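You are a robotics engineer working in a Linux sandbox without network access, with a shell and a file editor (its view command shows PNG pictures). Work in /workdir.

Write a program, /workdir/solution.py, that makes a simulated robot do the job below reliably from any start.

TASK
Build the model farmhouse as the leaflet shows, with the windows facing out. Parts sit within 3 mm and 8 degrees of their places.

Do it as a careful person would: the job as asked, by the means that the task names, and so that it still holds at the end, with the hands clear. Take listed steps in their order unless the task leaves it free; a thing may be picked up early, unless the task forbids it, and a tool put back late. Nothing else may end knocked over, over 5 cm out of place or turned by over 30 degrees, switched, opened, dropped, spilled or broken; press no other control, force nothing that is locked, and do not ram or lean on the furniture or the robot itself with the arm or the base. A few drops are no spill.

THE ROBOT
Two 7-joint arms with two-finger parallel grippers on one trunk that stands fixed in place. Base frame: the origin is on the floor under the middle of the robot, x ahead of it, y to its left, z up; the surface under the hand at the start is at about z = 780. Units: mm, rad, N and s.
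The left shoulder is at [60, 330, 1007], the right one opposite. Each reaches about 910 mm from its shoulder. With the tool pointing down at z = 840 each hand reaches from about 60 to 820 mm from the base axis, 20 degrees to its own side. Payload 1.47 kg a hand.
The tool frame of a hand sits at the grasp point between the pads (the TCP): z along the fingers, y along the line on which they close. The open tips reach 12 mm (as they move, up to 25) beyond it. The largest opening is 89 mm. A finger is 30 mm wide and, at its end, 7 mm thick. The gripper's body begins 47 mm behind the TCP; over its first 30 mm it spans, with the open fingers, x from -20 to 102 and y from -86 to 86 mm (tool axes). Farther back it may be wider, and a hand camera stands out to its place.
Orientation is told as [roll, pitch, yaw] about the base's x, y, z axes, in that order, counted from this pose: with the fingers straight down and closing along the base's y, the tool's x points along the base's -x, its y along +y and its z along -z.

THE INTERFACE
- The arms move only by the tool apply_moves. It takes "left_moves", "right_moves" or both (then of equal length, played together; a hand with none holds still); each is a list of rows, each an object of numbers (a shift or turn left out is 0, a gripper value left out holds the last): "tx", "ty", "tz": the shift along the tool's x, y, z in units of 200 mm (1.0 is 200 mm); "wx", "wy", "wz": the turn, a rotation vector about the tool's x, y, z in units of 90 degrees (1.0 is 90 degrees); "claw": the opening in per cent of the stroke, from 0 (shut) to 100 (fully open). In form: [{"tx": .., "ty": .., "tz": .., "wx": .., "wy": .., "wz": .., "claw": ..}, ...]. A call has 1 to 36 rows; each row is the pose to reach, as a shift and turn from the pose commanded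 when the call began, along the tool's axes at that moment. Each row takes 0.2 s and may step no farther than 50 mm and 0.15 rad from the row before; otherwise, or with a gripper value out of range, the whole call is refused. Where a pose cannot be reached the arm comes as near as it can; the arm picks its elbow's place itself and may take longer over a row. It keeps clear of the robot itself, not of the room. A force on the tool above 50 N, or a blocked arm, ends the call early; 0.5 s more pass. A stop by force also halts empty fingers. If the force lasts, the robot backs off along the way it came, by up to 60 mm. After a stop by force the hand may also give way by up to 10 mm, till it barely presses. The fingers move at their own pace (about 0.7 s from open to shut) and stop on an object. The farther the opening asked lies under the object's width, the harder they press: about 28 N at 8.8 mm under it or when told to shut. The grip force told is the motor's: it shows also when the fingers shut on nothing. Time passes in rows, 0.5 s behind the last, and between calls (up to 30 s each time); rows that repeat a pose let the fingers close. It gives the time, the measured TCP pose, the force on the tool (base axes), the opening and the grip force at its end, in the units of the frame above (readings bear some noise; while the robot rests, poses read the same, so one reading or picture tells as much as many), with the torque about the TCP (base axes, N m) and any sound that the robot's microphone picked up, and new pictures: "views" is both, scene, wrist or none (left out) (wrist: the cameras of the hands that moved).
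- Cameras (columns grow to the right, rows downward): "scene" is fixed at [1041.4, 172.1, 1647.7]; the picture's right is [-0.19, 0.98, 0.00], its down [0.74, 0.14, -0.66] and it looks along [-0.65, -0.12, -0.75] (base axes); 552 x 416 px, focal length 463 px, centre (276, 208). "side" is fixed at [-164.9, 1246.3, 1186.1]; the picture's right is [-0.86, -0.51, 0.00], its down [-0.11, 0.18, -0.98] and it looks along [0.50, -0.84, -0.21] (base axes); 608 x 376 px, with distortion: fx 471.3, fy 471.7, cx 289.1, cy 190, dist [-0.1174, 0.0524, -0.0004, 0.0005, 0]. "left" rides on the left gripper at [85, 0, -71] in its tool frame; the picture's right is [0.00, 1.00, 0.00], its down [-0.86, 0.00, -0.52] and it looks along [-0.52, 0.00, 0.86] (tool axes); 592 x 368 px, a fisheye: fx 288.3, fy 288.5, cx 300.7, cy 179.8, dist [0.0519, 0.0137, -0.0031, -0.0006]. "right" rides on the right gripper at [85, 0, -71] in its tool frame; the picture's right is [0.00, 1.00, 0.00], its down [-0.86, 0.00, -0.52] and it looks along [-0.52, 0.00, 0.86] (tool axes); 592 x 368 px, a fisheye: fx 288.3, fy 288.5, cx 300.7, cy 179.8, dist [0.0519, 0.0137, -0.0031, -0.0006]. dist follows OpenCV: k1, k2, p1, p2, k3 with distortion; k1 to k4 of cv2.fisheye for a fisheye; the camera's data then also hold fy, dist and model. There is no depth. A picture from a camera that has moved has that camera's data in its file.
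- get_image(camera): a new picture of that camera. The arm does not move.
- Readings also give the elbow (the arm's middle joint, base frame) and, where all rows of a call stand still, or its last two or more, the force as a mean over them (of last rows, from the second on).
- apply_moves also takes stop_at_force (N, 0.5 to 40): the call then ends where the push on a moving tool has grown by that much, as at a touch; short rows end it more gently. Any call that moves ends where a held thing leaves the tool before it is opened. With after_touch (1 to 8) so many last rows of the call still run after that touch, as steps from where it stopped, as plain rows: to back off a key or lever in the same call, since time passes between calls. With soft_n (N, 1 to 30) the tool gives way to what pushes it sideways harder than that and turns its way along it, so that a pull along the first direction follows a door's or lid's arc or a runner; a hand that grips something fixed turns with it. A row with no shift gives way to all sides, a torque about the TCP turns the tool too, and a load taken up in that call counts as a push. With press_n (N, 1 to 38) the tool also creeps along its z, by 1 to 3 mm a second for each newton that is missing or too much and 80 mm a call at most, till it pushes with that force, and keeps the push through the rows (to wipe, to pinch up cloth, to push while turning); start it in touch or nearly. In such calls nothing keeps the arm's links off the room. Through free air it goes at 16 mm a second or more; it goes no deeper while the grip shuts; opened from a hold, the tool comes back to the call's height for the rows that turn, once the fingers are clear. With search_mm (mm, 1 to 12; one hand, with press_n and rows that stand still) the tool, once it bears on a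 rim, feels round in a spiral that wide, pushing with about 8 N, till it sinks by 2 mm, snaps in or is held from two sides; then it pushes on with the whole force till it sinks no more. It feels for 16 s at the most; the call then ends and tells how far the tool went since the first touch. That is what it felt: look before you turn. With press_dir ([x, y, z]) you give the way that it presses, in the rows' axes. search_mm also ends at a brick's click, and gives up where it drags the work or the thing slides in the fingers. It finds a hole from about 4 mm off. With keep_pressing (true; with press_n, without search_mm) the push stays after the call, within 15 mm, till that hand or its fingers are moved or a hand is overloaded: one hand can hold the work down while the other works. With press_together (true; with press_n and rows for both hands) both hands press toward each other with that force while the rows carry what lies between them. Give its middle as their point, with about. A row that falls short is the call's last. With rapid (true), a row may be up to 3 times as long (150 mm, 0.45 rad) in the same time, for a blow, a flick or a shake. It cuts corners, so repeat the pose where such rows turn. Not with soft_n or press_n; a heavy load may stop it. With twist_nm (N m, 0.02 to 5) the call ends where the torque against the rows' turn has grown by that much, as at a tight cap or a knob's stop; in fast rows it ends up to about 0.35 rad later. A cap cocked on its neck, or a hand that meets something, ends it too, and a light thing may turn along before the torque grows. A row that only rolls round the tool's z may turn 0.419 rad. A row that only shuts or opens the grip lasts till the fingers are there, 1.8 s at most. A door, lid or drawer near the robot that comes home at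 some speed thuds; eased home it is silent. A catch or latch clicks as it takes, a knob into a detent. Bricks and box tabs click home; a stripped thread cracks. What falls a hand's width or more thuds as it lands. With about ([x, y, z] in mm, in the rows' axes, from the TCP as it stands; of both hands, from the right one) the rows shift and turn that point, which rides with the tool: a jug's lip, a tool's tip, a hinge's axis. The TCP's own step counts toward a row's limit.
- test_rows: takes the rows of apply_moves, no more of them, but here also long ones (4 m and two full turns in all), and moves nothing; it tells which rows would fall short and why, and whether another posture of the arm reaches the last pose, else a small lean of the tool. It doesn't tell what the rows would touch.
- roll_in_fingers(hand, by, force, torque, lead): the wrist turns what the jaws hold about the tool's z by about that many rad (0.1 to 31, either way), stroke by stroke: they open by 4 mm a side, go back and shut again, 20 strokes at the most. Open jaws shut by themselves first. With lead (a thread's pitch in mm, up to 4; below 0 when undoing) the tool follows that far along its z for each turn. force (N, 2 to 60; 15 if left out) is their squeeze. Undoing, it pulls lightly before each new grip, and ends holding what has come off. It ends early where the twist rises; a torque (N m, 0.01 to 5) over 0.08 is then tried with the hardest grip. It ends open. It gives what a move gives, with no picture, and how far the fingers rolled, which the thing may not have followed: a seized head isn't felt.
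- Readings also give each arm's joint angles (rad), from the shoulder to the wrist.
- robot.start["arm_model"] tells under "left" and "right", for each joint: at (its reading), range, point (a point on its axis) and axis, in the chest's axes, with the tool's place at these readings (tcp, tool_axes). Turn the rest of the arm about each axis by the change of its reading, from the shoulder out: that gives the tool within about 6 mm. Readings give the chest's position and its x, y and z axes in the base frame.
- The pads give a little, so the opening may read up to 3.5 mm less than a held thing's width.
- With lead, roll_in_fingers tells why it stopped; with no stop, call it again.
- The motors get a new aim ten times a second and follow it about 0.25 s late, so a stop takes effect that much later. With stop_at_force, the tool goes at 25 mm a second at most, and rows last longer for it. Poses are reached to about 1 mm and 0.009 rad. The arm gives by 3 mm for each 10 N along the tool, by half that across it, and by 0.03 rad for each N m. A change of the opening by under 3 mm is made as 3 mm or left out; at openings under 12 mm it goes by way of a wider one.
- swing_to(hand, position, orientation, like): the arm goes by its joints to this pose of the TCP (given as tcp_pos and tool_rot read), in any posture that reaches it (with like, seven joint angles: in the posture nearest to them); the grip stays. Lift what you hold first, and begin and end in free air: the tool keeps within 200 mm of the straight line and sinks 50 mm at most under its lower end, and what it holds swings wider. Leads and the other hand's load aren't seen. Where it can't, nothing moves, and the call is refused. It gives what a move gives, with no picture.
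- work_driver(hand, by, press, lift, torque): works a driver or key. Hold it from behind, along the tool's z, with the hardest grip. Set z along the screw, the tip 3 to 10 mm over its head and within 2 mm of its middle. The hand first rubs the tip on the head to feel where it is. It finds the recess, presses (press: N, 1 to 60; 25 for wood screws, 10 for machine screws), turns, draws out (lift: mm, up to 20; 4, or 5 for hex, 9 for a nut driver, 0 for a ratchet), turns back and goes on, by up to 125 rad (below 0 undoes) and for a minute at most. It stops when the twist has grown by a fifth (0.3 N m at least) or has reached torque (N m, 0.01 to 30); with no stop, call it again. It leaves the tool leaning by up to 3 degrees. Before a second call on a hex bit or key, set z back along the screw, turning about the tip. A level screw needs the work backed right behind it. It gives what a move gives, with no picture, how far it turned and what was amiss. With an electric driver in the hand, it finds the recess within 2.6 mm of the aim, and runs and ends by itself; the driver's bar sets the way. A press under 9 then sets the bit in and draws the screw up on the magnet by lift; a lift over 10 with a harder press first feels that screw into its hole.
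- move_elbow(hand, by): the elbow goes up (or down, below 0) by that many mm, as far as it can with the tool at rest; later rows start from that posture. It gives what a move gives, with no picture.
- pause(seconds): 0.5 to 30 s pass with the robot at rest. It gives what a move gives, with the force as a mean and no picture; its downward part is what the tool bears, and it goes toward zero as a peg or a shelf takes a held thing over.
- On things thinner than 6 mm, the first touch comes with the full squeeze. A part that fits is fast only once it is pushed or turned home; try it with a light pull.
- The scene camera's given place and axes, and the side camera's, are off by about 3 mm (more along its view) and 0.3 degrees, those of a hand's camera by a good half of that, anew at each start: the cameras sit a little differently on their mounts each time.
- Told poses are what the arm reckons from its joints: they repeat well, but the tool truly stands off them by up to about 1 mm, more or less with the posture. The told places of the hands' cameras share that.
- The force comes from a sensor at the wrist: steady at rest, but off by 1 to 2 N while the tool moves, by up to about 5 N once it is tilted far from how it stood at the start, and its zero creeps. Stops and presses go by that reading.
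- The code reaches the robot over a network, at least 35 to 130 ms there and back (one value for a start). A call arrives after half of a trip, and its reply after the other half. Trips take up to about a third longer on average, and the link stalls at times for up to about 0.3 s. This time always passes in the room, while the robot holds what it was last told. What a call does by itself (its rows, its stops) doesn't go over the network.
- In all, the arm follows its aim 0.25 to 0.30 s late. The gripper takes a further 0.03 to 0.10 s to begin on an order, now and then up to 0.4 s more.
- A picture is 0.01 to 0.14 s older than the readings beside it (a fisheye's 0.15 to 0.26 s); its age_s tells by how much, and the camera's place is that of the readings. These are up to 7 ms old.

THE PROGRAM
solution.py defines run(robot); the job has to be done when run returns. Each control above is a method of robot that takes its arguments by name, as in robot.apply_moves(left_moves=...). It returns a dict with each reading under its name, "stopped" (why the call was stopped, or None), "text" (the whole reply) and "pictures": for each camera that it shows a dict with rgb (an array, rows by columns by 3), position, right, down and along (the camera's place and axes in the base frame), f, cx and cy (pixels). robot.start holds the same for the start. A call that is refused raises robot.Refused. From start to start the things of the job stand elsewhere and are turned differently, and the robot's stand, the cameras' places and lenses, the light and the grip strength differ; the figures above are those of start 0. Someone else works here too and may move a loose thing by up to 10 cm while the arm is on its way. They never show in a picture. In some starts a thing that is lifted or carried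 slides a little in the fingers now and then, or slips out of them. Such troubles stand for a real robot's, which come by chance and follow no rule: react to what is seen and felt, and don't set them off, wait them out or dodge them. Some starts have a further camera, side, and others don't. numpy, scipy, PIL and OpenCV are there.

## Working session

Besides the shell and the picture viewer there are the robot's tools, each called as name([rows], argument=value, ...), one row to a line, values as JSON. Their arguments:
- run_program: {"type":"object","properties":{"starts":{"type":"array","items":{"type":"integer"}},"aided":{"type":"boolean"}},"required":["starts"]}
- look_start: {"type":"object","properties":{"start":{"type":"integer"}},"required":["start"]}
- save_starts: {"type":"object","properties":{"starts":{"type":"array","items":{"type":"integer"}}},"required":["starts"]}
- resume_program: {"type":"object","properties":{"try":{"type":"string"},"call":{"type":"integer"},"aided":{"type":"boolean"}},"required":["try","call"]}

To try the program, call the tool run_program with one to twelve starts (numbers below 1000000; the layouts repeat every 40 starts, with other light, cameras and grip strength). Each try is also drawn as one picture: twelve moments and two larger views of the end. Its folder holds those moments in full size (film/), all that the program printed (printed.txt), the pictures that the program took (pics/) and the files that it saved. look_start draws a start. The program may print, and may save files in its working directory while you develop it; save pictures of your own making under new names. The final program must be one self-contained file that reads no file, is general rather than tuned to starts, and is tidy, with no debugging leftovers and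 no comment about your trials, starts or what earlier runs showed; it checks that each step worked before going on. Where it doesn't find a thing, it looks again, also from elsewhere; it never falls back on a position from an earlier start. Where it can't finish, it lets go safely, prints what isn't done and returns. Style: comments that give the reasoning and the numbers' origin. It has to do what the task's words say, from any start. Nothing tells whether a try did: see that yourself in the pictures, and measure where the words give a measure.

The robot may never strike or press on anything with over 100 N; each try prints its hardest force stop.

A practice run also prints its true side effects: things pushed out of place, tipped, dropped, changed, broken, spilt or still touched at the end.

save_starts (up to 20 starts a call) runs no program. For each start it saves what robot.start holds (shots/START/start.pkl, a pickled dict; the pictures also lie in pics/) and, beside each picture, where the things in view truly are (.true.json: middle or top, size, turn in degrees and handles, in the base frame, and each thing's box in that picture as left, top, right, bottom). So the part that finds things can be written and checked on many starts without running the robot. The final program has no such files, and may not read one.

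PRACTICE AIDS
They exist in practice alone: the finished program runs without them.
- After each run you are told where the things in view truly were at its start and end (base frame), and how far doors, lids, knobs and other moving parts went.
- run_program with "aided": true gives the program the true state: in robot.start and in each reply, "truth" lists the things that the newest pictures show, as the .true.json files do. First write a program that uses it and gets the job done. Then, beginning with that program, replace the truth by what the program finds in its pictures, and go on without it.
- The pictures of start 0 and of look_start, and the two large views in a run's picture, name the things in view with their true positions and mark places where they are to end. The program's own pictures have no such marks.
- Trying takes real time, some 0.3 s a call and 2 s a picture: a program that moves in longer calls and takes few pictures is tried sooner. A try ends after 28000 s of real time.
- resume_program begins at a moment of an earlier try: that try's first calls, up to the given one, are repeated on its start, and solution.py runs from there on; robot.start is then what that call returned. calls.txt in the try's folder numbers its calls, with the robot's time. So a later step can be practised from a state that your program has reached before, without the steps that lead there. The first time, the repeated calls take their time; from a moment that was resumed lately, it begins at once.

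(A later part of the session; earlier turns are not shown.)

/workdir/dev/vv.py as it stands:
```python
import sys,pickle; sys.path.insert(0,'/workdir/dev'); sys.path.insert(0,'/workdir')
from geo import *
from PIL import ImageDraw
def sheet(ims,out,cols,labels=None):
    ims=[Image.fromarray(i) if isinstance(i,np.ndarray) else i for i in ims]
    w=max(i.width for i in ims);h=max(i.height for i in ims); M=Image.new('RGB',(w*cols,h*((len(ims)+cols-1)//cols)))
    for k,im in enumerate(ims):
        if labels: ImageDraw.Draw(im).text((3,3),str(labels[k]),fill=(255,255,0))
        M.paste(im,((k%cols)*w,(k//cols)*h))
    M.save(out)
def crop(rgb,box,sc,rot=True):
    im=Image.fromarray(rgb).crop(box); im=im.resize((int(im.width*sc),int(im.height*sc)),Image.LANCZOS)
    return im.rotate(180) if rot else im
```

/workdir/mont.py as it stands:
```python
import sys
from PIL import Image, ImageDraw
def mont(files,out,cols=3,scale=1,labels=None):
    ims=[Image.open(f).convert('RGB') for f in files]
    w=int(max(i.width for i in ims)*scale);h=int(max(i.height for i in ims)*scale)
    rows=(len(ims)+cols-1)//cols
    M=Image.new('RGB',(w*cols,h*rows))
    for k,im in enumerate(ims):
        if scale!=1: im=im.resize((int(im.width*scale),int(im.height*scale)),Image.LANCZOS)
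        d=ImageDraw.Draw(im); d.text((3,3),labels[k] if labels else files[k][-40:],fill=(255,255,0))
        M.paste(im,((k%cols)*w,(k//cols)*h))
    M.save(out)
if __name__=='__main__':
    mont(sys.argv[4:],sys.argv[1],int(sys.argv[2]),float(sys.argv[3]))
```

run_program(starts=[4001,4006,4012,4017,4023,4028,4032,4037])

```text
start 4001: the program ran to its end; ended at 1156 s after 549 calls; force stops 0; side effects: none; picture: runs/042_start4001/film.png
truly, at the start (base frame, mm): farmhouse base middle [447.0, -143.0, 817.0], turned -90.0 degrees; model balcony middle [435.0, -332.0, 800.0], turned 111.0 degrees; model water trough middle [295.0, -74.0, 798.0], turned 148.0 degrees; long beam middle [358.0, 292.0, 798.0], turned 0.0 degrees; long beam middle [358.0, 251.0, 798.0], turned 0.0 degrees; short beam middle [358.0, 128.0, 798.0], turned 0.0 degrees; short beam middle [358.0, 87.0, 798.0], turned 0.0 degrees; window beam middle [467.0, 242.0, 798.0], turned -90.0 degrees; window beam middle [451.0, 93.0, 798.0], turned -98.0 degrees; short beam middle [358.0, 46.0, 798.0], turned 0.0 degrees; short beam middle [358.0, 5.0, 798.0], turned 0.0 degrees; long beam middle [572.0, 293.0, 787.0], turned -84.0 degrees; long beam middle [358.0, 169.0, 798.0], turned 0.0 degrees; short beam middle [558.0, 172.0, 798.0], turned 173.0 degrees; short beam middle [518.0, 29.0, 798.0], turned -72.0 degrees; model gable middle [311.0, -518.0, 809.0], turned -90.0 degrees
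truly, at the end (base frame, mm): farmhouse base middle [447.0, -142.0, 817.0], turned -90.0 degrees; model balcony middle [403.0, -142.0, 848.0], turned -90.0 degrees; model water trough middle [409.0, -223.0, 805.0], turned 90.0 degrees; long beam middle [425.0, -142.0, 881.0], turned -90.0 degrees; long beam middle [425.0, -142.0, 846.0], turned -90.0 degrees; short beam middle [462.0, -188.0, 890.0], turned 0.0 degrees; short beam middle [461.0, -188.0, 873.0], turned 0.0 degrees; window beam middle [499.0, -143.0, 864.0], turned 90.0 degrees; window beam middle [425.0, -143.0, 864.0], turned -90.0 degrees; short beam middle [461.0, -97.0, 855.0], turned 0.0 degrees; short beam middle [462.0, -189.0, 855.0], turned 0.0 degrees; long beam middle [497.0, -142.0, 881.0], turned 90.0 degrees; long beam middle [497.0, -142.0, 846.0], turned -90.0 degrees; short beam middle [461.0, -96.0, 890.0], turned 180.0 degrees; short beam middle [462.0, -96.0, 873.0], turned 0.0 degrees; model gable middle [498.0, -142.0, 911.0], turned -90.0 degrees
the fingers met something 11 mm above their grip on the long beam

start 4006: the program ran to its end; ended at 1112 s after 536 calls; force stops 0; side effects: none; picture: runs/042_start4006/film.png
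truly, at the start (base frame, mm): farmhouse base middle [443.0, 64.0, 817.0], turned -90.0 degrees; model balcony middle [302.0, 121.0, 800.0], turned 172.0 degrees; model water trough middle [310.0, -284.0, 798.0], turned 175.0 degrees; long beam middle [352.0, 498.0, 798.0], turned 0.0 degrees; long beam middle [352.0, 457.0, 798.0], turned 0.0 degrees; short beam middle [353.0, 334.0, 798.0], turned 0.0 degrees; short beam middle [330.0, 288.0, 798.0], turned 172.0 degrees; window beam middle [461.0, 449.0, 798.0], turned -90.0 degrees; window beam middle [462.0, 284.0, 798.0], turned -90.0 degrees; short beam middle [353.0, 252.0, 798.0], turned 0.0 degrees; short beam middle [353.0, 211.0, 798.0], turned 0.0 degrees; long beam middle [352.0, 416.0, 798.0], turned 0.0 degrees; long beam middle [352.0, 375.0, 798.0], turned 0.0 degrees; short beam middle [536.0, 460.0, 798.0], turned 149.0 degrees; short beam middle [536.0, 310.0, 798.0], turned -19.0 degrees; model gable middle [444.0, -428.0, 787.0], turned -175.0 degrees
truly, at the end (base frame, mm): farmhouse base middle [443.0, 64.0, 817.0], turned -90.0 degrees; model balcony middle [399.0, 64.0, 848.0], turned -89.0 degrees; model water trough middle [405.0, -17.0, 805.0], turned 90.0 degrees; long beam middle [493.0, 64.0, 846.0], turned -90.0 degrees; short beam middle [457.0, 110.0, 873.0], turned 0.0 degrees; short beam middle [457.0, 109.0, 855.0], turned -180.0 degrees; window beam middle [494.0, 64.0, 864.0], turned 90.0 degrees; window beam middle [420.0, 63.0, 864.0], turned -90.0 degrees; short beam middle [457.0, 18.0, 873.0], turned 0.0 degrees; short beam middle [457.0, 17.0, 855.0], turned 0.0 degrees; long beam middle [421.0, 64.0, 881.0], turned -90.0 degrees; long beam middle [493.0,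 64.0, 881.0], turned -90.0 degrees; short beam middle [458.0, 18.0, 890.0], turned -180.0 degrees; short beam middle [457.0, 110.0, 890.0], turned 0.0 degrees; model gable middle [494.0, 64.0, 911.0], turned -90.0 degrees; model gable middle [421.0, 64.0, 911.0], turned 90.0 degrees

start 4012: the program ran to its end; ended at 1153 s after 574 calls; force stops 0; side effects: none; picture: runs/042_start4012/film.png
truly, at the start (base frame, mm): farmhouse base middle [401.0, -100.0, 817.0], turned -90.0 degrees; model balcony middle [286.0, -336.0, 800.0], turned -19.0 degrees; model water trough middle [330.0, -271.0, 798.0], turned 112.0 degrees; long beam middle [312.0, 335.0, 798.0], turned 0.0 degrees; long beam middle [514.0, 190.0, 797.0], turned 165.0 degrees; short beam middle [312.0, 171.0, 798.0], turned 0.0 degrees; short beam middle [312.0, 130.0, 798.0], turned 0.0 degrees; window beam middle [421.0, 285.0, 798.0], turned -90.0 degrees; window beam middle [421.0, 120.0, 798.0], turned -90.0 degrees; short beam middle [312.0, 89.0, 798.0], turned 0.0 degrees; short beam middle [312.0, 48.0, 798.0], turned 0.0 degrees; long beam middle [312.0, 253.0, 798.0], turned 0.0 degrees; long beam middle [312.0, 212.0, 798.0], turned 0.0 degrees; short beam middle [470.0, 285.0, 798.0], turned -90.0 degrees; short beam middle [305.0, 371.0, 789.0], turned -179.0 degrees; model gable middle [427.0, -315.0, 809.0], turned -62.0 degrees
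truly, at the end (base frame, mm): farmhouse base middle [401.0, -100.0, 817.0], turned -90.0 degrees; model balcony middle [357.0, -101.0, 848.0], turned -91.0 degrees; model water trough middle [363.0, -180.0, 805.0], turned 90.0 degrees; long beam middle [451.0, -100.0, 881.0], turned -90.0 degrees; long beam middle [379.0, -100.0, 881.0], turned 90.0 degrees; short beam middle [416.0, -146.0, 890.0], turned 0.0 degrees; short beam middle [416.0, -147.0, 855.0], turned 0.0 degrees; window beam middle [452.0, -100.0, 864.0], turned 90.0 degrees; window beam middle [378.0, -101.0, 864.0], turned -90.0 degrees; short beam middle [416.0, -55.0, 855.0], turned 0.0 degrees; short beam middle [415.0, -146.0, 873.0], turned 0.0 degrees; long beam middle [452.0, -100.0, 846.0], turned -90.0 degrees; long beam middle [380.0, -100.0, 846.0], turned 90.0 degrees; short beam middle [415.0, -54.0, 873.0], turned -180.0 degrees; short beam middle [416.0, -54.0, 890.0], turned 180.0 degrees; model gable middle [380.0, -100.0, 911.0], turned 90.0 degrees

start 4017: the program ran to its end; ended at 1140 s after 557 calls; force stops 0; side effects: none; picture: runs/042_start4017/film.png
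truly, at the start (base frame, mm): farmhouse base middle [551.0, -100.0, 817.0], turned -90.0 degrees; model balcony middle [414.0, -74.0, 800.0], turned 78.0 degrees; model water trough middle [624.0, -329.0, 798.0], turned -99.0 degrees; long beam middle [486.0, 342.0, 798.0], turned 11.0 degrees; long beam middle [394.0, 358.0, 798.0], turned 87.0 degrees; short beam middle [462.0, 171.0, 798.0], turned 0.0 degrees; short beam middle [462.0, 130.0, 798.0], turned 0.0 degrees; window beam middle [571.0, 285.0, 798.0], turned -90.0 degrees; window beam middle [571.0, 120.0, 798.0], turned -90.0 degrees; short beam middle [462.0, 89.0, 798.0], turned 0.0 degrees; short beam middle [462.0, 48.0, 798.0], turned 0.0 degrees; long beam middle [462.0, 253.0, 798.0], turned 0.0 degrees; long beam middle [462.0, 212.0, 798.0], turned 0.0 degrees; short beam middle [676.0, 275.0, 787.0], turned 93.0 degrees; short beam middle [472.0, 296.0, 798.0], turned -176.0 degrees; model gable middle [415.0, -475.0, 809.0], turned -90.0 degrees
truly, at the end (base frame, mm): farmhouse base middle [551.0, -100.0, 817.0], turned -90.0 degrees; model balcony middle [507.0, -100.0, 848.0], turned -89.0 degrees; model water trough middle [513.0, -180.0, 805.0], turned -90.0 degrees; long beam middle [529.0, -99.0, 846.0], turned -90.0 degrees; long beam middle [601.0, -100.0, 881.0], turned -90.0 degrees; short beam middle [565.0, -54.0, 873.0], turned 0.0 degrees; short beam middle [565.0, -146.0, 873.0], turned 0.0 degrees; window beam middle [602.0, -100.0, 864.0], turned 90.0 degrees; window beam middle [528.0, -100.0, 864.0], turned -90.0 degrees; short beam middle [565.0, -54.0, 855.0], turned 0.0 degrees; short beam middle [565.0, -146.0, 855.0], turned 0.0 degrees; long beam middle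 [529.0, -100.0, 881.0], turned -90.0 degrees; long beam middle [601.0, -100.0, 846.0], turned 90.0 degrees; short beam middle [565.0, -54.0, 890.0], turned 0.0 degrees; short beam middle [565.0, -146.0, 890.0], turned 0.0 degrees; model gable middle [530.0, -100.0, 911.0], turned -90.0 degrees

start 4023: the program ran to its end; ended at 1282 s after 560 calls; force stops 0; side effects: none; picture: runs/042_start4023/film.png
truly, at the start (base frame, mm): farmhouse base middle [451.0, -100.0, 817.0], turned -90.0 degrees; model balcony middle [322.0, -196.0, 800.0], turned -120.0 degrees; model water trough middle [318.0, -120.0, 798.0], turned -131.0 degrees; long beam middle [362.0, 335.0, 798.0], turned 0.0 degrees; long beam middle [362.0, 294.0, 798.0], turned 0.0 degrees; short beam middle [362.0, 171.0, 798.0], turned 0.0 degrees; short beam middle [332.0, 133.0, 798.0], turned 176.0 degrees; window beam middle [471.0, 285.0, 798.0], turned -90.0 degrees; window beam middle [459.0, 106.0, 798.0], turned 82.0 degrees; short beam middle [362.0, 89.0, 798.0], turned 0.0 degrees; short beam middle [322.0, -6.0, 798.0], turned 59.0 degrees; long beam middle [362.0, 253.0, 798.0], turned 0.0 degrees; long beam middle [362.0, 212.0, 798.0], turned 0.0 degrees; short beam middle [520.0, 285.0, 798.0], turned -90.0 degrees; short beam middle [548.0, 172.0, 798.0], turned -49.0 degrees; model gable middle [315.0, -475.0, 809.0], turned -90.0 degrees
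truly, at the end (base frame, mm): farmhouse base middle [451.0, -99.0, 817.0], turned -90.0 degrees; model balcony middle [407.0, -100.0, 848.0], turned -90.0 degrees; model water trough middle [413.0, -179.0, 805.0], turned -90.0 degrees; long beam middle [362.0, 335.0, 798.0], turned 0.0 degrees; long beam middle [362.0, 294.0, 798.0], turned 0.0 degrees; short beam middle [362.0, 171.0, 798.0], turned 0.0 degrees; short beam middle [332.0, 133.0, 798.0], turned 176.0 degrees; window beam middle [471.0, 285.0, 798.0], turned -90.0 degrees; window beam middle [459.0, 106.0, 798.0], turned 82.0 degrees; short beam middle [362.0, 89.0, 798.0], turned 0.0 degrees; short beam middle [322.0, -6.0, 798.0], turned 59.0 degrees; long beam middle [418.0, -217.0, 798.0], turned -180.0 degrees; long beam middle [429.0, -99.0, 846.0], turned 90.0 degrees; short beam middle [520.0, 285.0, 798.0], turned -90.0 degrees; short beam middle [548.0, 172.0, 798.0], turned -49.0 degrees; model gable middle [315.0, -475.0, 809.0], turned -90.0 degrees
the long beam lies 5 mm and 0 degrees from where it was
the long beam catches on the way into its place
something lies where the long beam was to be set down
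something lies where the long beam was to be set down
something lies where the long beam was to be set down
something lies where the long beam was to be set down
something lies where the long beam was to be set down
the long beam does not sit in its place
the long beam lies 5 mm and 0 degrees from where it was
the long beam catches on the way into its place
something lies where the long beam was to be set down
something lies where the long beam was to be set down
something lies where the long beam was to be set down
something lies where the long beam was to be set down
something lies where the long beam was to be set down
something lies where the long beam was to be set down
something lies where the long beam was to be set down
something lies where the long beam was to be set down
something lies where the long beam was to be set down
the long beam lies 5 mm and 2 degrees from where it was
Not done: the long beam could not be set in. Still to be set in: long beam, long beam, short beam, short beam, window beam, window beam, short beam, short beam, long beam, long beam, short beam, short beam, gable, gable, roof, turret, chimney, spire.

start 4028: the program ran to its end; ended at 999 s after 503 calls; force stops 0; side effects: none; picture: runs/042_start4028/film.png
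truly, at the start (base frame, mm): farmhouse base middle [401.0, 50.0, 817.0], turned -90.0 degrees; model balcony middle [248.0, -144.0, 800.0], turned -102.0 degrees; model water trough middle [465.0, -169.0, 798.0], turned 175.0 degrees; long beam middle [312.0, 485.0, 798.0], turned 0.0 degrees; long beam middle [312.0, 444.0, 798.0], turned 0.0 degrees; short beam middle [312.0, 321.0, 798.0], turned 0.0 degrees; short beam middle [312.0, 280.0, 798.0], turned 0.0 degrees; window beam middle [489.0, 504.0, 798.0], turned -170.0 degrees; window beam middle [421.0, 270.0, 798.0], turned -90.0 degrees; short beam middle [312.0, 239.0, 798.0], turned 0.0 degrees; short beam middle [297.0, 157.0, 798.0], turned -86.0 degrees; long beam middle [312.0, 403.0, 798.0], turned 0.0 degrees; long beam middle [312.0, 362.0, 798.0], turned 0.0 degrees; short beam middle [485.0, 399.0, 798.0], turned 106.0 degrees; short beam middle [453.0, 227.0, 798.0], turned 91.0 degrees; model gable middle [265.0, -325.0, 809.0], turned -90.0 degrees
truly, at the end (base frame, mm): farmhouse base middle [401.0, 50.0, 817.0], turned -90.0 degrees; model balcony middle [357.0, 50.0, 848.0], turned -89.0 degrees; model water trough middle [363.0, -30.0, 805.0], turned -90.0 degrees; long beam middle [379.0, 50.0, 881.0], turned -90.0 degrees; long beam middle [379.0, 50.0, 846.0], turned -90.0 degrees; short beam middle [415.0, 96.0, 890.0], turned 0.0 degrees; short beam middle [415.0, 96.0, 873.0], turned 0.0 degrees; window beam middle [452.0, 51.0, 864.0], turned 91.0 degrees; window beam middle [379.0, 50.0, 864.0], turned -89.0 degrees; short beam middle [415.0, 96.0, 855.0], turned 1.0 degrees; short beam middle [416.0, 4.0, 890.0], turned -179.0 degrees; long beam middle [451.0, 51.0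, 846.0], turned -90.0 degrees; long beam middle [451.0, 51.0, 881.0], turned -90.0 degrees; short beam middle [416.0, 4.0, 855.0], turned 1.0 degrees; short beam middle [416.0, 4.0, 873.0], turned 0.0 degrees; model gable middle [452.0, 50.0, 911.0], turned -90.0 degrees

start 4032: the program ran to its end; ended at 1017 s after 494 calls; force stops 0; side effects: none; picture: runs/042_start4032/film.png
truly, at the start (base frame, mm): farmhouse base middle [401.0, -50.0, 817.0], turned -90.0 degrees; model balcony middle [438.0, -263.0, 800.0], turned 27.0 degrees; model water trough middle [255.0, -75.0, 798.0], turned 31.0 degrees; long beam middle [312.0, 385.0, 798.0], turned 0.0 degrees; long beam middle [312.0, 344.0, 798.0], turned 0.0 degrees; short beam middle [312.0, 221.0, 798.0], turned 0.0 degrees; short beam middle [312.0, 180.0, 798.0], turned 0.0 degrees; window beam middle [421.0, 335.0, 798.0], turned -90.0 degrees; window beam middle [421.0, 170.0, 798.0], turned -90.0 degrees; short beam middle [312.0, 139.0, 798.0], turned 0.0 degrees; short beam middle [285.0, -204.0, 798.0], turned 176.0 degrees; long beam middle [312.0, 303.0, 798.0], turned 0.0 degrees; long beam middle [312.0, 262.0, 798.0], turned 0.0 degrees; short beam middle [484.0, 302.0, 798.0], turned -134.0 degrees; short beam middle [477.0, 185.0, 798.0], turned -80.0 degrees; model gable middle [265.0, -425.0, 809.0], turned -90.0 degrees
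truly, at the end (base frame, mm): farmhouse base middle [401.0, -51.0, 817.0], turned -90.0 degrees; model balcony middle [357.0, -51.0, 848.0], turned -90.0 degrees; model water trough middle [362.0, -132.0, 805.0], turned 90.0 degrees; long beam middle [380.0, -51.0, 881.0], turned -90.0 degrees; long beam middle [452.0, -52.0, 881.0], turned -91.0 degrees; short beam middle [415.0, -98.0, 855.0], turned -1.0 degrees; short beam middle [416.0, -5.0, 890.0], turned 0.0 degrees; window beam middle [452.0, -52.0, 864.0], turned 89.0 degrees; window beam middle [378.0, -51.0, 864.0], turned -90.0 degrees; short beam middle [416.0, -6.0, 855.0], turned 0.0 degrees; short beam middle [415.0, -98.0, 873.0], turned 179.0 degrees; long beam middle [452.0, -52.0, 846.0], turned -90.0 degrees; long beam middle [380.0, -51.0, 846.0], turned -90.0 degrees; short beam middle [416.0, -5.0, 873.0], turned 179.0 degrees; short beam middle [416.0, -97.0, 890.0], turned 180.0 degrees; model gable middle [452.0, -52.0, 911.0], turned -90.0 degrees

start 4037: the program ran to its end; ended at 1155 s after 543 calls; force stops 0; side effects: none; picture: runs/042_start4037/film.png
truly, at the start (base frame, mm): farmhouse base middle [501.0, 0.0, 817.0], turned -90.0 degrees; model balcony middle [457.0, -229.0, 800.0], turned -163.0 degrees; model water trough middle [367.0, 183.0, 798.0], turned 16.0 degrees; long beam middle [412.0, 435.0, 798.0], turned 0.0 degrees; long beam middle [412.0, 394.0, 798.0], turned 0.0 degrees; short beam middle [447.0, 169.0, 798.0], turned -143.0 degrees; short beam middle [412.0, 230.0, 798.0], turned 0.0 degrees; window beam middle [521.0, 385.0, 798.0], turned -90.0 degrees; window beam middle [521.0, 220.0, 798.0], turned -90.0 degrees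; short beam middle [623.0, 314.0, 787.0], turned 99.0 degrees; short beam middle [385.0, -4.0, 798.0], turned -105.0 degrees; long beam middle [412.0, 353.0, 798.0], turned 0.0 degrees; long beam middle [412.0, 312.0, 798.0], turned 0.0 degrees; short beam middle [570.0, 385.0, 798.0], turned -90.0 degrees; short beam middle [570.0, 220.0, 798.0], turned -90.0 degrees; model gable middle [365.0, -375.0, 809.0], turned -90.0 degrees
truly, at the end (base frame, mm): farmhouse base middle [501.0, 0.0, 817.0], turned -90.0 degrees; model balcony middle [457.0, 1.0, 848.0], turned -88.0 degrees; model water trough middle [463.0, -80.0, 805.0], turned 90.0 degrees; long beam middle [479.0, 0.0, 846.0], turned -90.0 degrees; long beam middle [551.0, 0.0, 846.0], turned -90.0 degrees; short beam middle [515.0, -45.0, 855.0], turned 180.0 degrees; short beam middle [515.0, 47.0, 873.0], turned 0.0 degrees; window beam middle [551.0, 0.0, 864.0], turned 90.0 degrees; window beam middle [478.0, 1.0, 864.0], turned -90.0 degrees; short beam middle [515.0, 46.0, 890.0], turned 179.0 degrees; short beam middle [515.0, -46.0, 890.0], turned 179.0 degrees; long beam middle [479.0, 1.0, 881.0], turned -90.0 degrees; long beam middle [551.0, 0.0, 881.0], turned -90.0 degrees; short beam middle [515.0, -45.0, 873.0], turned 180.0 degrees; short beam middle [515.0, 47.0, 855.0], turned 0.0 degrees; model gable middle [551.0, -1.0, 911.0], turned -91.0 degrees
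the short beam is no longer where it was
```

```bash
cd /workdir; ls runs/042_start4023 runs/042_start4023/film | head -40; ls runs/042_start4023/pics | wc -l; ls dev
```

```text
runs/042_start4023:
calls.txt
film
film.png
pics
printed.txt
solution.py

runs/042_start4023/film:
00_0s.png
01_37s.png
02_94s.png
03_166s.png
04_233s.png
05_295s.png
06_412s.png
07_513s.png
08_717s.png
09_995s.png
10_1105s.png
11_1282s.png
320
__pycache__
det
det.sh
diag.py
drift.py
drift2.py
drift3.py
driftsum.py
ed.py
ends.py
finals.py
fingerfit.py
geo.py
hist.py
labsum.sh
lastfilm.py
lg.py
lib.py
lint.py
meas.pkl
measure.py
mont.py
param.py
pk.py
ring_tail.py
ringm.py
roofm.py
roofm2.py
seat.py
solution_clean1.py
solution_clean2.py
src_clean1
src_clean2
summ.py
surv.py
t_ease.py
t_lab.py
t_straight.py
tanchor.py
tboard.py
tdet.py
tfind.py
tload.py
tmiss.py
toffer.py
toffer2.py
tplan.py
tref.py
tring.py
troute.py
tsurv.py
vv.py
xbase.py
```

View /workdir/runs/042_start4023/film.png

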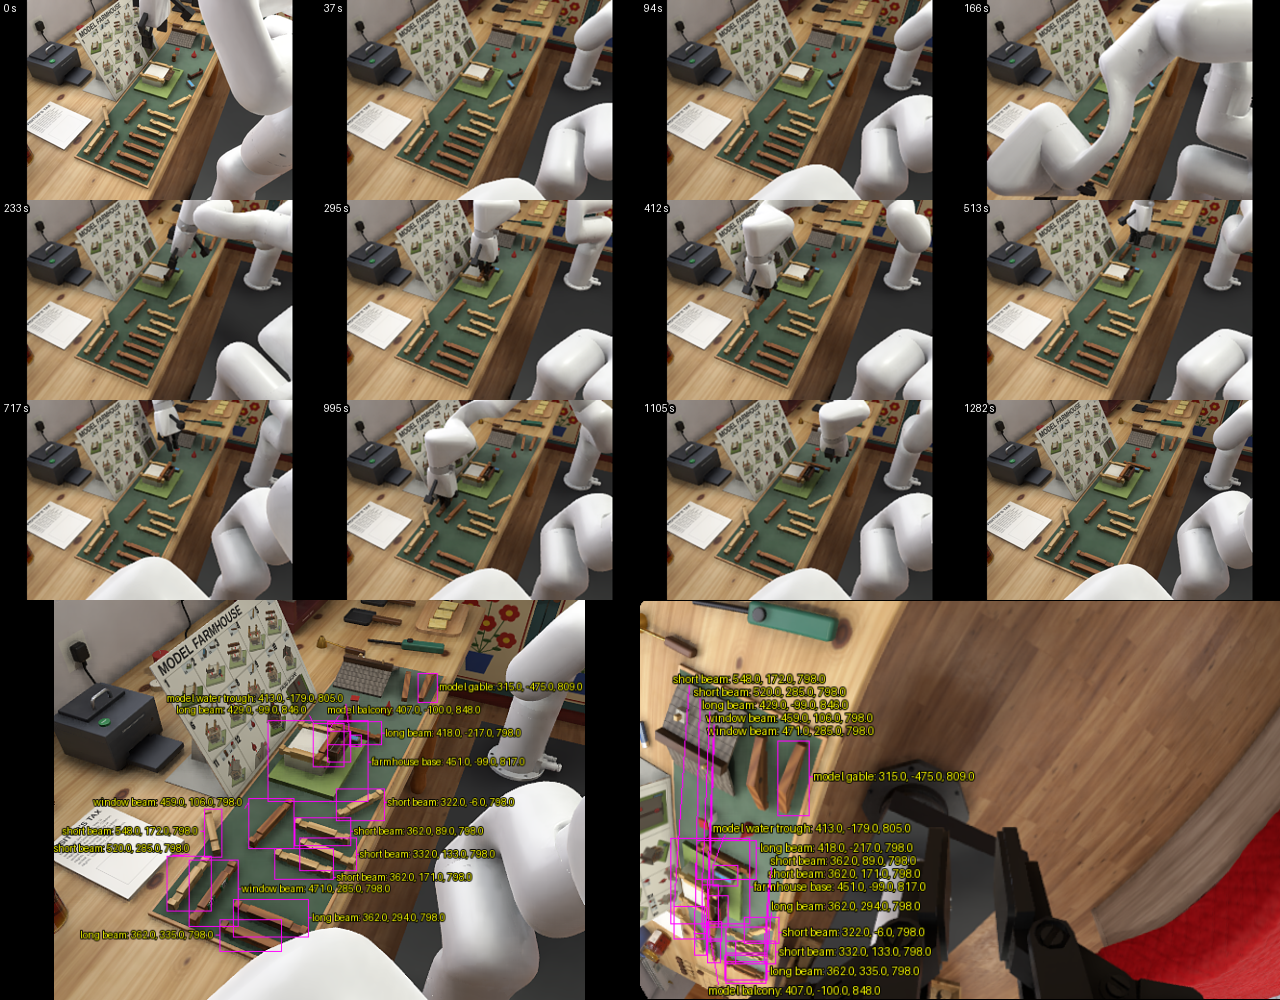

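```bash
cd /workdir && cat runs/042_start4023/printed.txt; head -5 runs/042_start4023/calls.txt; wc -l runs/042_start4023/calls.txt; ls runs/042_start4023/pics | head -20; cat runs/042_start4023/pics/$(ls runs/042_start4023/pics | grep json | sed -n 30p); cat dev/mont.py; cat build.sh; cat dev/lib.py; cat dev/diag.py
```

```text
the long beam lies 5 mm and 0 degrees from where it was
the long beam catches on the way into its place
something lies where the long beam was to be set down
something lies where the long beam was to be set down
something lies where the long beam was to be set down
something lies where the long beam was to be set down
something lies where the long beam was to be set down
the long beam does not sit in its place
the long beam lies 5 mm and 0 degrees from where it was
the long beam catches on the way into its place
something lies where the long beam was to be set down
something lies where the long beam was to be set down
something lies where the long beam was to be set down
something lies where the long beam was to be set down
something lies where the long beam was to be set down
something lies where the long beam was to be set down
something lies where the long beam was to be set down
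something lies where the long beam was to be set down
something lies where the long beam was to be set down
the long beam lies 5 mm and 2 degrees from where it was
Not done: the long beam could not be set in. Still to be set in: long beam, long beam, short beam, short beam, window beam, window beam, short beam, short beam, long beam, long beam, short beam, short beam, gable, gable, roof, turret, chimney, spire.
1 1.2 s test_rows
2 4.9 s apply_moves
3 5.0 s test_rows
4 7.5 s apply_moves
5 7.6 s test_rows
560 runs/042_start4023/calls.txt
000_left.json
000_left.png
000_right.json
000_right.png
000_scene.json
000_scene.png
000_side.json
000_side.png
005_right.json
005_right.png
007_right.json
007_right.png
010_right.json
010_right.png
012_right.json
012_right.png
015_right.json
015_right.png
017_right.json
017_right.png
{"position": [412.7, -268.2, 949.5], "right": [-1.0, -0.0055, -0.0038], "down": [-0.0067, 0.8556, 0.5177], "along": [0.0004, 0.5177, -0.8556], "f": 288.3, "cx": 300.7, "cy": 179.8, "fy": 288.5, "dist": [0.0519, 0.0137, -0.0031, -0.0006], "model": "fisheye", "age_s": 0.19}import sys,glob,os
from PIL import Image, ImageDraw
# mont.py RUNDIR from to
d,a,b=sys.argv[1],int(sys.argv[2]),int(sys.argv[3])
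fs=[f for f in sorted(glob.glob(d+'/pics/*.png'),key=lambda f:int(os.path.basename(f).split('_')[0])) if a<=int(os.path.basename(f).split('_')[0])<=b]
W,H=480,320; cols=4
o=Image.new('RGB',(W*cols,H*((len(fs)+cols-1)//cols)))
for k,f in enumerate(fs):
    im=Image.open(f).convert('RGB').crop((56,0,56+W,H)); ImageDraw.Draw(im).text((3,3),os.path.basename(f),fill=(255,255,0)); o.paste(im,(k%cols*W,k//cols*H))
o.save('/tmp/a.png'); print(o.size,len(fs))
cd /workdir; cat src/[a-z]_*.py > solution.py; if [ "$1" = diag ]; then cat dev/diag.py >> solution.py; fi; python -m py_compile solution.py && wc -l solution.py
import sys,glob,pickle,time
sys.path[:0]=['/workdir/src','/workdir/dev']
for _f in sorted(glob.glob('/workdir/src/[a-z]_*.py')): exec(compile(open(_f).read(),_f,'exec'))
KIT = [BASE, ROOF, GABLE, GABLE, *[LONG] * 6, *[SHORT] * 6, BALCONY, TROUGH, CHIMNEY, TURRET, SPIRE]
from PIL import Image, ImageDraw
from vv import sheet
def overlay(view,items,others=(),box=None,sc=3,centre=None,half=(80,60),match=False,gain=1.0,rot=True):
    if box is None:
        if centre is None: centre=apply(items[0][1],items[0][0].middle)
        c=view.project(np.array(centre,float)); box=(int(c[0]-half[0]),int(c[1]-half[1]),int(c[0]-half[0])+2*half[0],int(c[1]-half[1])+2*half[1])
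    im=Image.fromarray(np.clip(view.rgb*float(gain),0,255).astype(np.uint8)).crop(box); im=im.resize((int(im.width*sc),int(im.height*sc)),Image.BICUBIC); d=ImageDraw.Draw(im)
    for k,(sh,T) in enumerate(items):
        vis=visible_edges(sh,T,view,[o for j,o in enumerate(items) if j!=k]+list(others))
        if len(vis[0])==0: continue
        px=(view.project(apply(T,sh.edge[vis[0]]))+.5-box[:2])*sc
        for (u,v),o in zip(px,vis[1]):
            col=(0,255,255) if o else (255,0,255)
            d.rectangle([u-.5,v-.5,u+.5,v+.5],fill=col) if sc>=2 else d.point([u,v],fill=col)
    return im.rotate(180) if rot else im


# ---- practice diagnostics (never part of the final file) ----
import pickle, time, sys, traceback
_LOG = []; _PECKS = []; _T0 = time.time(); _NOW = [0.0, 0]
_F = open('diag.txt', 'w')
_print = print
def _say(*a): _print('[%4.0f|%3d]' % tuple(_NOW), *a, flush=True, file=_F)
def print(*a):
    _say('!!', *a); _print('[%d]' % _NOW[1], *a)
def _r(v, n=1): return ' '.join('%.*f' % (n, x) for x in np.ravel(v))
def _d(A, B):
    s = difference(A, B); return _r(s[:3]) + ' / ' + _r(np.degrees(s[3:]))
def _wrap(name, before=None, after=None, owner=None):
    space = globals() if owner is None else None
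    f = space[name] if space else getattr(owner, name)
    def g(*a, **k):
        c = before(*a, **k) if before else None
        r = f(*a, **k)
        if after: after(c, r, *a, **k)
        return r
    if space: space[name] = g
    else: setattr(owner, name, g)
_SC = [0]; _B = [None]; _GOAL = [None]
_wrap('agreement', after=lambda c, r, *a, **k: _SC.__setitem__(0, r))
_wrap('__init__', after=lambda c, r, self, robot: _B.__setitem__(0, self), owner=Builder)
_conf = confirm
def confirm(scene, part, view, *a):
    P = part.pose; _keep(view, 'confirm', part)
    try: _conf(scene, part, view, *a)
    finally: _say('  confirm', part.kind.name, '%.2f' % _SC[0], _d(part.pose @ shift(*part.kind.shape.middle), P @ shift(*part.kind.shape.middle)))
_sl = see_load
def see_load(arm):
    G = arm.grip; _keep(arm.view, 'load', arm.load)
    try: return _sl(arm)
    finally: _say('  load %.2f' % agreement(arm.load.kind.shape, arm.load.pose, [arm.view], []), _d(arm.grip @ shift(*arm.load.kind.shape.middle), G @ shift(*arm.load.kind.shape.middle)), 'gap', arm.gap)
def _before_track(self, kind, view):
    _keep(view, 'track', self.house); return self.house.pose
_wrap('track', before=_before_track, after=lambda c, r, self, kind, view: _say('  track %.2f' % _SC[0], _d(self.house.pose, c), *(() if kind not in BEARERS else ('parent', _d(r @ dict(STEPS)[BEARERS[kind]], self.house.pose @ dict(STEPS)[BEARERS[kind]])))), owner=Builder)
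_wrap('aims', after=lambda c, r, self, kind, place, offset, view: _say('  pull', _d(r[1], r[0])), owner=Builder)
_wrap('offset_of', after=lambda c, r, self, kind: _say('OFFSET', kind.name, '-' if r is UPRIGHT else _d(r @ dict(STEPS)[kind] @ shift(*kind.shape.middle), dict(STEPS)[kind] @ shift(*kind.shape.middle))), owner=Builder)
def _keep(view, what, part):
    scene = _B[0].scene
    _LOG.append(dict(call=_NOW[1], what=what, pic=view._pic, pose=view.pose, cast=view.cast, hand=[(view._gap, T) for _, T in view.blockers], board=scene.board, step=20 - len(_B[0].wanted),
                     parts=[(p.kind.name, p.pose, p.kind.shape.pieces if p.kind.name in ('house', 'hand') else None) for p in scene.parts], index=scene.parts.index(part) if part in scene.parts else None,
                     lost=[(p.kind.name, p.pose, p.kind.shape.pieces if p.kind.name == 'house' else None) for p in scene.lost]))
def _after_read(c, r, self, reply):
    self.force = np.array(reply[f'{self.name}_wrist_force'])
    if self.view:
        p = reply['pictures'][self.name]; self.view._gap = self.gap
        self.view._pic = {**{k: p[k] for k in ('f', 'fy', 'cx', 'cy', 'dist')}, 'rgb': cv2.imencode('.png', np.asarray(p['rgb']))[1]}
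_wrap('read', after=_after_read, owner=Arm)
_wrap('release_gap', before=lambda scene, arm, goal: _GOAL.__setitem__(0, goal))
_IN = [False]
_ins = insert
def insert(*a):
    _IN[0] = True
    try: return _ins(*a)
    finally: _IN[0] = False
def _after_lower(c, r, arm, T, *a):
    if _IN[0]:
        aim = _GOAL[0] @ inv(arm.grip); off = difference(arm.pose, aim)
        _PECKS.append(dict(kind=arm.load.kind.name, step=20 - len(_B[0].wanted), arm=arm.name, height=r, aim=aim, pose=arm.pose, goal=_GOAL[0], house=_B[0].house.pose, text=_LAST[0], force=arm.force))
        _say('  peck %.1f' % r, 'tool-xy', _r(off[:2] @ np.array([unit(aim[:2, 0]), unit(aim[:2, 1])]).T), 'yaw', _r(np.degrees(off[5])), (_LAST[0] or '-')[11:17])
    else: _say('  lower %.1f' % r, 'off', _d(arm.pose, raised(T, r)), 'F', _r(arm.force), (_LAST[0] or '-')[:17])
_wrap('lower', after=_after_lower)
def _plan(p):
    T = p.part.pose @ p.tool @ p.lean; U = p.goal @ p.tool
    return '%s %s at %s cost %.1f gap %.0f tilt %.0f/%.0f lean %.0f tip %s -> %s' % (p.arm.name, p.part.kind.name, _r(p.part.middle, 0), p.cost, p.gap, angle_of(-T[2, 2]), angle_of(-U[2, 2]), apart(p.lean, UPRIGHT)[1], _r(apply(p.tool, [0, 0, tip_of(p.width)]), 0), _r(p.goal[:3, 3], 0))
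_wrap('grasp', before=lambda scene, plan, *a: _say('GRASP', _plan(plan), 'real %.0f' % (time.time() - _T0)))
_wrap('find', before=lambda self, views, *a, **k: [_keep(v, 'find', None) for v in views], after=lambda c, r, self, views, *a, **k: _say('FIND', len(views), 'views; missing', [k.name for k in self.missing()]), owner=Builder)
_wrap('fit_in', after=lambda c, r, self, plan, place: _say('PLACED', plan.part.kind.name, 'seen off by', _d(inv(self.house.pose) @ plan.part.kind.twin_near(plan.part.pose, self.house.pose @ place), place), 'house', _r(self.house.pose[:3, 3]), _r(heading(self.house.pose[:3, 0]))), owner=Builder)
_wrap('hand_over', before=lambda self, part: _say('HANDOVER?', part.kind.name), owner=Builder)
_wrap('ease', before=lambda self, part, goals: _say('EASE', part.kind.name, _r(part.middle, 0), 'up', _r(part.pose[2, :3], 2)), owner=Builder)
_cs = is_seated
def is_seated(scene, part, goal, view):
    _keep(view, 'seat', part); _LOG[-1]['goal'] = goal
    r = _cs(scene, part, goal, view)
    c = part.kind.shape.corners; d = apply(part.pose, c) - apply(goal, c)
    _say('  seat' if r else '!! seat', part.kind.name, '%.2f' % agreement(part.kind.shape, part.pose, [view], scene.solids(part)), 'max %.1f z %.1f..%.1f' % (np.linalg.norm(d, axis=1).max(), d[:, 2].min(), d[:, 2].max()), 'slant %.0f' % angle_of(unit(view.eye - part.middle)[2]))
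    return r
_dt = detect
def detect(scene, layers, kind, wanted, last, fallen, on_rim):
    t = time.process_time(); r = _dt(scene, layers, kind, wanted, last, fallen, on_rim)
    if last or on_rim: _say('DETECT', kind.name, 'cpu %.0f' % (time.process_time() - t), *['%.2f at %s up %s' % (refine(kind, T, layers.views, scene.solids())[0], _r(apply(T, kind.shape.middle), 0), _r(T[2, :3], 2)) for T in r])
    return r
import os
_START = int(os.getcwd().split('start')[-1]) if 'start' in os.getcwd() else -1
_fr = feel_rim
def feel_rim(arm, T, inward):
    _IN[0] = False
    try: U = _fr(arm, T, inward)
    finally: _IN[0] = True
    _say('  rim %.1f' % (U[2, 3] - T[2, 3])); return U
_wrap('straighten', before=lambda arm, T: (arm.pose, _NOW[1]), after=lambda c, r, arm, T: _say('  straight', _NOW[1] - c[1], _d(c[0], T), '->', _d(arm.pose, T), 'F', _r(arm.force)))
_DROP = set(range(20)) if 1000 <= _START < 2000 else set()
_RNG = np.random.default_rng(max(_START, 0))
_fi, _tk, _FIT = Builder.fit_in, Builder.take, [False]
def _fit_in(self, plan, place):
    _FIT[0] = True
    try: return _fi(self, plan, place)
    finally: _FIT[0] = False
def _take(self, plan):
    _tk(self, plan)
    step = 20 - len(self.wanted); arm = plan.arm
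    if _FIT[0] and step in _DROP and _RNG.random() < 0.5:
        _DROP.remove(step)
        poses = self.scene.route(arm, stand_off(arm, plan.goal @ inv(arm.grip)), arm.gap)
        if poses is not None:
            arm.follow(poses[:max(1, int(len(poses) * _RNG.uniform(0.4, 1.05)))])
            _say('!! FORCED DROP', plan.part.kind.name, _r(plan.part.middle, 0), 'house', _r(self.house.middle, 0))
            arm.set_gap(arm.width + 6); arm.set_gap(arm.width - 6)
            raise Trouble('dropped')
Builder.fit_in, Builder.take = _fit_in, _take
_LAST = [None]
def _after_follow(c, r, self, *a, **k):
    if np.linalg.norm(self.force) > 6: _say('!! FORCE', self.name, _r(self.force), 'at', _r(self.pose[:3, 3], 0), 'tilt %.0f' % angle_of(-self.pose[2, 2]))
_wrap('follow', after=_after_follow, owner=Arm)
_run = run
def run(robot):
    for name in ('apply_moves', 'test_rows', 'swing_to', 'pause', 'move_elbow'):
        def g(_f=getattr(robot, name), _n=name, **k):
            r = _f(**k); _NOW[1] += 1
            if 'time_s' in r: _NOW[0] = r['time_s']
            if _n == 'apply_moves':
                _LAST[0] = r['stopped']
                if r['stopped'] and 'stop_at_force' not in k: _say('  STOPPED', r['stopped'])
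            if _n == 'test_rows' and 'every row is in reach' not in r['text']: _say('  test_rows:', r['text'][:230].replace('\n', ' '))
            return r
        setattr(robot, name, g)
    try: _run(robot)
    except Exception:
        _say('CRASH', traceback.format_exc()); raise
    finally:
        _say('END real %.0f cpu %.0f' % (time.time() - _T0, time.process_time())); pickle.dump(_LOG, open('log.pkl', 'wb')); pickle.dump(_PECKS, open('pecks.pkl', 'wb'))
_wrap('drag', before=lambda scene, part, arm, T, way: _say('DRAG', part.kind.name, _r(part.middle, 0), arm.name, 'by', _r(way, 0), 'tilt %.0f' % angle_of(-T[2, 2])))
_wrap('swing', before=lambda self, goal: self.swivel, after=lambda c, r, self, goal: _say('  swing', self.name, '%.0f -> %.0f' % (c, self.swivel), _d(self.pose, goal)), owner=Arm)


def _ring():
    b = _B[0]
    if b.wanted: return
    H = BASE.levelled(b.house.pose, b.house.pose[:3, 3])
    targets = apply(H, np.vstack([BASE.shape.edge[::40], grid([-20, 20], [-40, 30], [150, 190, 225]).reshape(-1, 3)]))
    eyes = [apply(H, apply(turn(Z, a), [r, 0, z])) for a in range(0, 360, 30) for r, z in ((190, 330), (220, 250))]
    views = []
    for eye in sorted(eyes, key=lambda e: (e[1] > 0, e[0])):
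        try:
            for arm in sorted(b.arms, key=lambda arm: -arm.side * eye[1]):
                b.scene.make_ready(arm)
                v = b.scene.look(arm, eye, targets)
                if v:
                    views.append(v); _keep(v, 'ring', b.house); break
        except Trouble as t:
            _say('ring', t)
    b.finish()
    place = dict(STEPS); top = (ROOF, TURRET, CHIMNEY, SPIRE)
    walls = Shape([pc for k, T in STEPS if k not in top for pc in posed(T, k.shape.pieces)], 3.0)
    tw = lambda e: [*e[:3, 3], *np.degrees(rotvec(e))]
    good = []
    for v in views:
        oth = [(ROOF.shape, H @ place[ROOF]), (walls, H)]
        B = fit([(BASE.shape, UPRIGHT)], H, [v], oth, np.array([3, 3, 2, .15, .15, .7]), (5, 4, 3, 2, 2))
        if len(visible_edges(BASE.shape, B, v, oth)[0]) > 150:
            C = H @ inv(B); v.pose = C @ v.pose; v.blockers = [(s, C @ T) for s, T in v.blockers]; good.append(v)
    cur = {k: H @ place[k] for k in top}; out = 'RING %d views' % len(good)
    for k in cur:
        oth = [(q.shape, T) for q, T in cur.items() if q is not k]
        cur[k] = T = fit([(k.shape, UPRIGHT)], cur[k], good, oth, np.array([4, 4, 3, 3, 3, 4]), (7, 5, 3, 2, 2, 2))
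        m = shift(*k.shape.middle); e = inv(H @ place[k] @ m) @ T @ m
        out += ' | %s %s =%.1f ang %.1f' % (k.name, _r(e[:3, 3]), np.linalg.norm(e[:3, 3]), np.linalg.norm(tw(e)[3:]))
    _say(out); _print(out)
_run0 = _run
def _run(robot):
    _run0(robot); _say('JOB END')
    _ring()
```

```bash
cd /workdir && cut -c1-200 runs/042_start4023/calls.txt | sed -n 60,260p
```

```text
60 149.5 s apply_moves
61 166.2 s test_rows
62 171.1 s apply_moves
63 172.6 s apply_moves
64 175.8 s apply_moves
65 177.6 s apply_moves
66 179.1 s apply_moves
67 179.2 s test_rows
68 182.1 s apply_moves
69 184.7 s apply_moves
70 186.0 s apply_moves
71 189.9 s apply_moves
72 191.1 s apply_moves
73 192.6 s apply_moves
74 193.6 s apply_moves
75 193.7 s test_rows
76 195.4 s apply_moves
77 195.9 s test_rows
78 199.2 s apply_moves
79 200.7 s apply_moves
80 204.1 s apply_moves
81 205.9 s apply_moves
82 207.4 s apply_moves
83 207.5 s test_rows
84 209.9 s apply_moves
85 212.8 s apply_moves
86 214.3 s apply_moves
87 218.3 s apply_moves
88 219.1 s apply_moves
89 220.0 s apply_moves
90 220.8 s apply_moves
91 221.7 s apply_moves
92 222.5 s apply_moves
93 223.4 s apply_moves
94 224.6 s apply_moves
95 226.1 s apply_moves
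96 227.1 s apply_moves
97 227.3 s test_rows
98 233.1 s apply_moves
99 235.6 s test_rows
100 241.7 s apply_moves
101 241.8 s test_rows
102 247.5 s apply_moves
103 249.7 s test_rows
104 251.1 s apply_moves
105 252.5 s apply_moves
106 256.0 s apply_moves
107 257.2 s apply_moves
108 258.7 s apply_moves
109 258.8 s test_rows
110 262.7 s apply_moves
111 265.2 s apply_moves
112 266.6 s apply_moves
113 269.6 s apply_moves
114 270.8 s apply_moves
115 271.7 s apply_moves
116 274.7 s apply_moves
117 278.2 s apply_moves
118 281.6 s apply_moves
119 285.0 s apply_moves
120 288.4 s apply_moves
121 291.5 s apply_moves
122 295.2 s apply_moves
123 298.4 s apply_moves
124 301.8 s apply_moves
125 303.7 s apply_moves
126 305.2 s apply_moves
127 308.1 s apply_moves
128 309.3 s apply_moves
129 310.2 s apply_moves
130 313.1 s apply_moves
131 315.1 s apply_moves
132 317.0 s apply_moves
133 319.0 s apply_moves
134 321.2 s apply_moves
135 322.9 s apply_moves
136 325.3 s apply_moves
137 327.2 s apply_moves
138 329.5 s apply_moves
139 331.3 s apply_moves
140 332.8 s apply_moves
141 335.9 s apply_moves
142 337.3 s apply_moves
143 338.2 s apply_moves
144 341.4 s apply_moves
145 344.6 s apply_moves
146 347.7 s apply_moves
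147 351.0 s apply_moves
148 354.4 s apply_moves
149 357.5 s apply_moves
150 360.9 s apply_moves
151 364.1 s apply_moves
152 367.6 s apply_moves
153 371.0 s apply_moves
154 374.1 s apply_moves
155 377.6 s apply_moves
156 380.9 s apply_moves
157 384.3 s apply_moves
158 387.9 s apply_moves
159 390.8 s apply_moves
160 394.2 s apply_moves
161 397.4 s apply_moves
162 400.7 s apply_moves
163 404.0 s apply_moves
164 407.3 s apply_moves
165 409.4 s apply_moves
166 409.6 s test_rows
167 412.2 s apply_moves
168 414.2 s apply_moves
169 416.5 s apply_moves
170 418.5 s apply_moves
171 418.8 s test_rows
172 423.2 s apply_moves
173 425.2 s apply_moves
174 427.4 s apply_moves
175 429.5 s apply_moves
176 429.7 s test_rows
177 434.2 s apply_moves
178 436.1 s apply_moves
179 438.0 s apply_moves
180 440.0 s apply_moves
181 440.3 s test_rows
182 443.7 s apply_moves
183 445.7 s apply_moves
184 448.1 s apply_moves
185 450.1 s apply_moves
186 450.3 s test_rows
187 453.8 s apply_moves
188 455.7 s apply_moves
189 457.8 s apply_moves
190 459.8 s apply_moves
191 460.2 s test_rows
192 463.6 s apply_moves
193 465.6 s apply_moves
194 468.0 s apply_moves
195 469.2 s apply_moves
196 470.7 s apply_moves
197 471.8 s apply_moves
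198 473.3 s apply_moves
199 473.4 s test_rows
200 475.7 s apply_moves
201 475.8 s test_rows
202 478.7 s apply_moves
203 478.8 s test_rows
204 481.0 s apply_moves
205 481.1 s test_rows
206 484.8 s apply_moves
207 490.0 s swing_to
208 490.2 s test_rows
209 494.0 s apply_moves
210 494.1 s test_rows
211 496.0 s apply_moves
212 512.6 s test_rows
213 516.2 s apply_moves
214 516.4 s test_rows
215 518.6 s apply_moves
216 518.7 s test_rows
217 521.0 s apply_moves
218 521.1 s test_rows
219 523.4 s apply_moves
220 523.5 s test_rows
221 525.7 s apply_moves
222 525.9 s test_rows
223 527.9 s apply_moves
224 528.1 s test_rows
225 535.5 s apply_moves
226 535.6 s test_rows
227 537.9 s apply_moves
228 538.1 s test_rows
229 542.7 s apply_moves
230 542.9 s test_rows
231 547.9 s apply_moves
232 548.1 s test_rows
233 550.3 s apply_moves
234 550.5 s test_rows
235 552.7 s apply_moves
236 552.9 s test_rows
237 559.5 s apply_moves
238 572.2 s test_rows
239 575.2 s apply_moves
240 575.4 s test_rows
241 581.2 s apply_moves
242 581.4 s test_rows
243 586.6 s apply_moves
244 586.7 s test_rows
245 589.0 s apply_moves
246 589.1 s test_rows
247 591.4 s apply_moves
248 591.5 s test_rows
249 593.9 s apply_moves
250 594.0 s test_rows
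251 596.9 s apply_moves
252 597.0 s test_rows
253 600.6 s apply_moves
254 600.8 s test_rows
255 603.8 s apply_moves
256 604.2 s test_rows
257 609.6 s apply_moves
258 609.7 s test_rows
259 611.8 s apply_moves
260 611.9 s test_rows
```

```bash
cd /workdir && ls runs/042_start4023/pics | grep png | sort -n | tr '\n' ' '; python dev/mont.py runs/042_start4023 88 150
```

```text
000_left.png 000_right.png 000_scene.png 000_side.png 005_right.png 007_right.png 010_right.png 012_right.png 015_right.png 017_right.png 020_right.png 027_left.png 029_left.png 032_left.png 034_left.png 036_left.png 044_right.png 046_right.png 049_right.png 051_right.png 054_right.png 056_right.png 058_right.png 065_left.png 067_left.png 069_left.png 071_left.png 075_left.png 078_left.png 085_left.png 086_left.png 094_left.png 097_left.png 104_left.png 105_left.png 119_left.png 124_right.png 127_right.png 133_right.png 135_right.png 151_right.png 166_right.png 198_right.png 204_right.png 209_right.png 215_right.png 220_right.png 226_right.png 232_right.png 234_right.png 236_right.png 238_right.png 244_right.png 246_right.png 249_right.png 251_right.png 253_right.png 255_right.png 257_right.png 259_right.png 261_right.png 265_left.png 268_left.png 270_left.png 272_left.png 274_left.png 279_right.png 281_right.png 283_right.png 285_right.png 287_right.png 289_right.png 291_right.png 296_left.png 298_left.png 300_left.png 302_left.png 305_left.png 310_right.png 316_right.png 317_right.png 331_right.png 333_right.png 335_right.png 340_right.png 343_right.png 345_right.png 347_right.png 349_right.png 351_right.png 353_right.png 355_right.png 357_right.png 360_right.png 362_right.png 364_right.png 368_left.png 370_left.png 372_left.png 374_left.png 376_left.png 382_right.png 387_right.png 389_right.png 391_right.png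 393_right.png 395_right.png 397_right.png 404_left.png 406_left.png 408_left.png 410_left.png 415_left.png 421_right.png 423_right.png 429_right.png 430_right.png 444_right.png 459_right.png 487_right.png 493_right.png 498_right.png 503_right.png 508_right.png 513_right.png 519_right.png 524_right.png 529_right.png 534_right.png 540_right.png 542_right.png 544_right.png 546_right.png 549_right.png 551_right.png 553_right.png 555_right.png 557_right.png 559_right.png 561_right.png 563_right.png 565_right.png 569_left.png 572_left.png 574_left.png 576_left.png 578_left.png 582_right.png 584_right.png 586_right.png 588_right.png 590_right.png 592_right.png 594_right.png 599_left.png 601_left.png 603_left.png 605_left.png 608_left.png 610_left.png (1920, 960) 9
```

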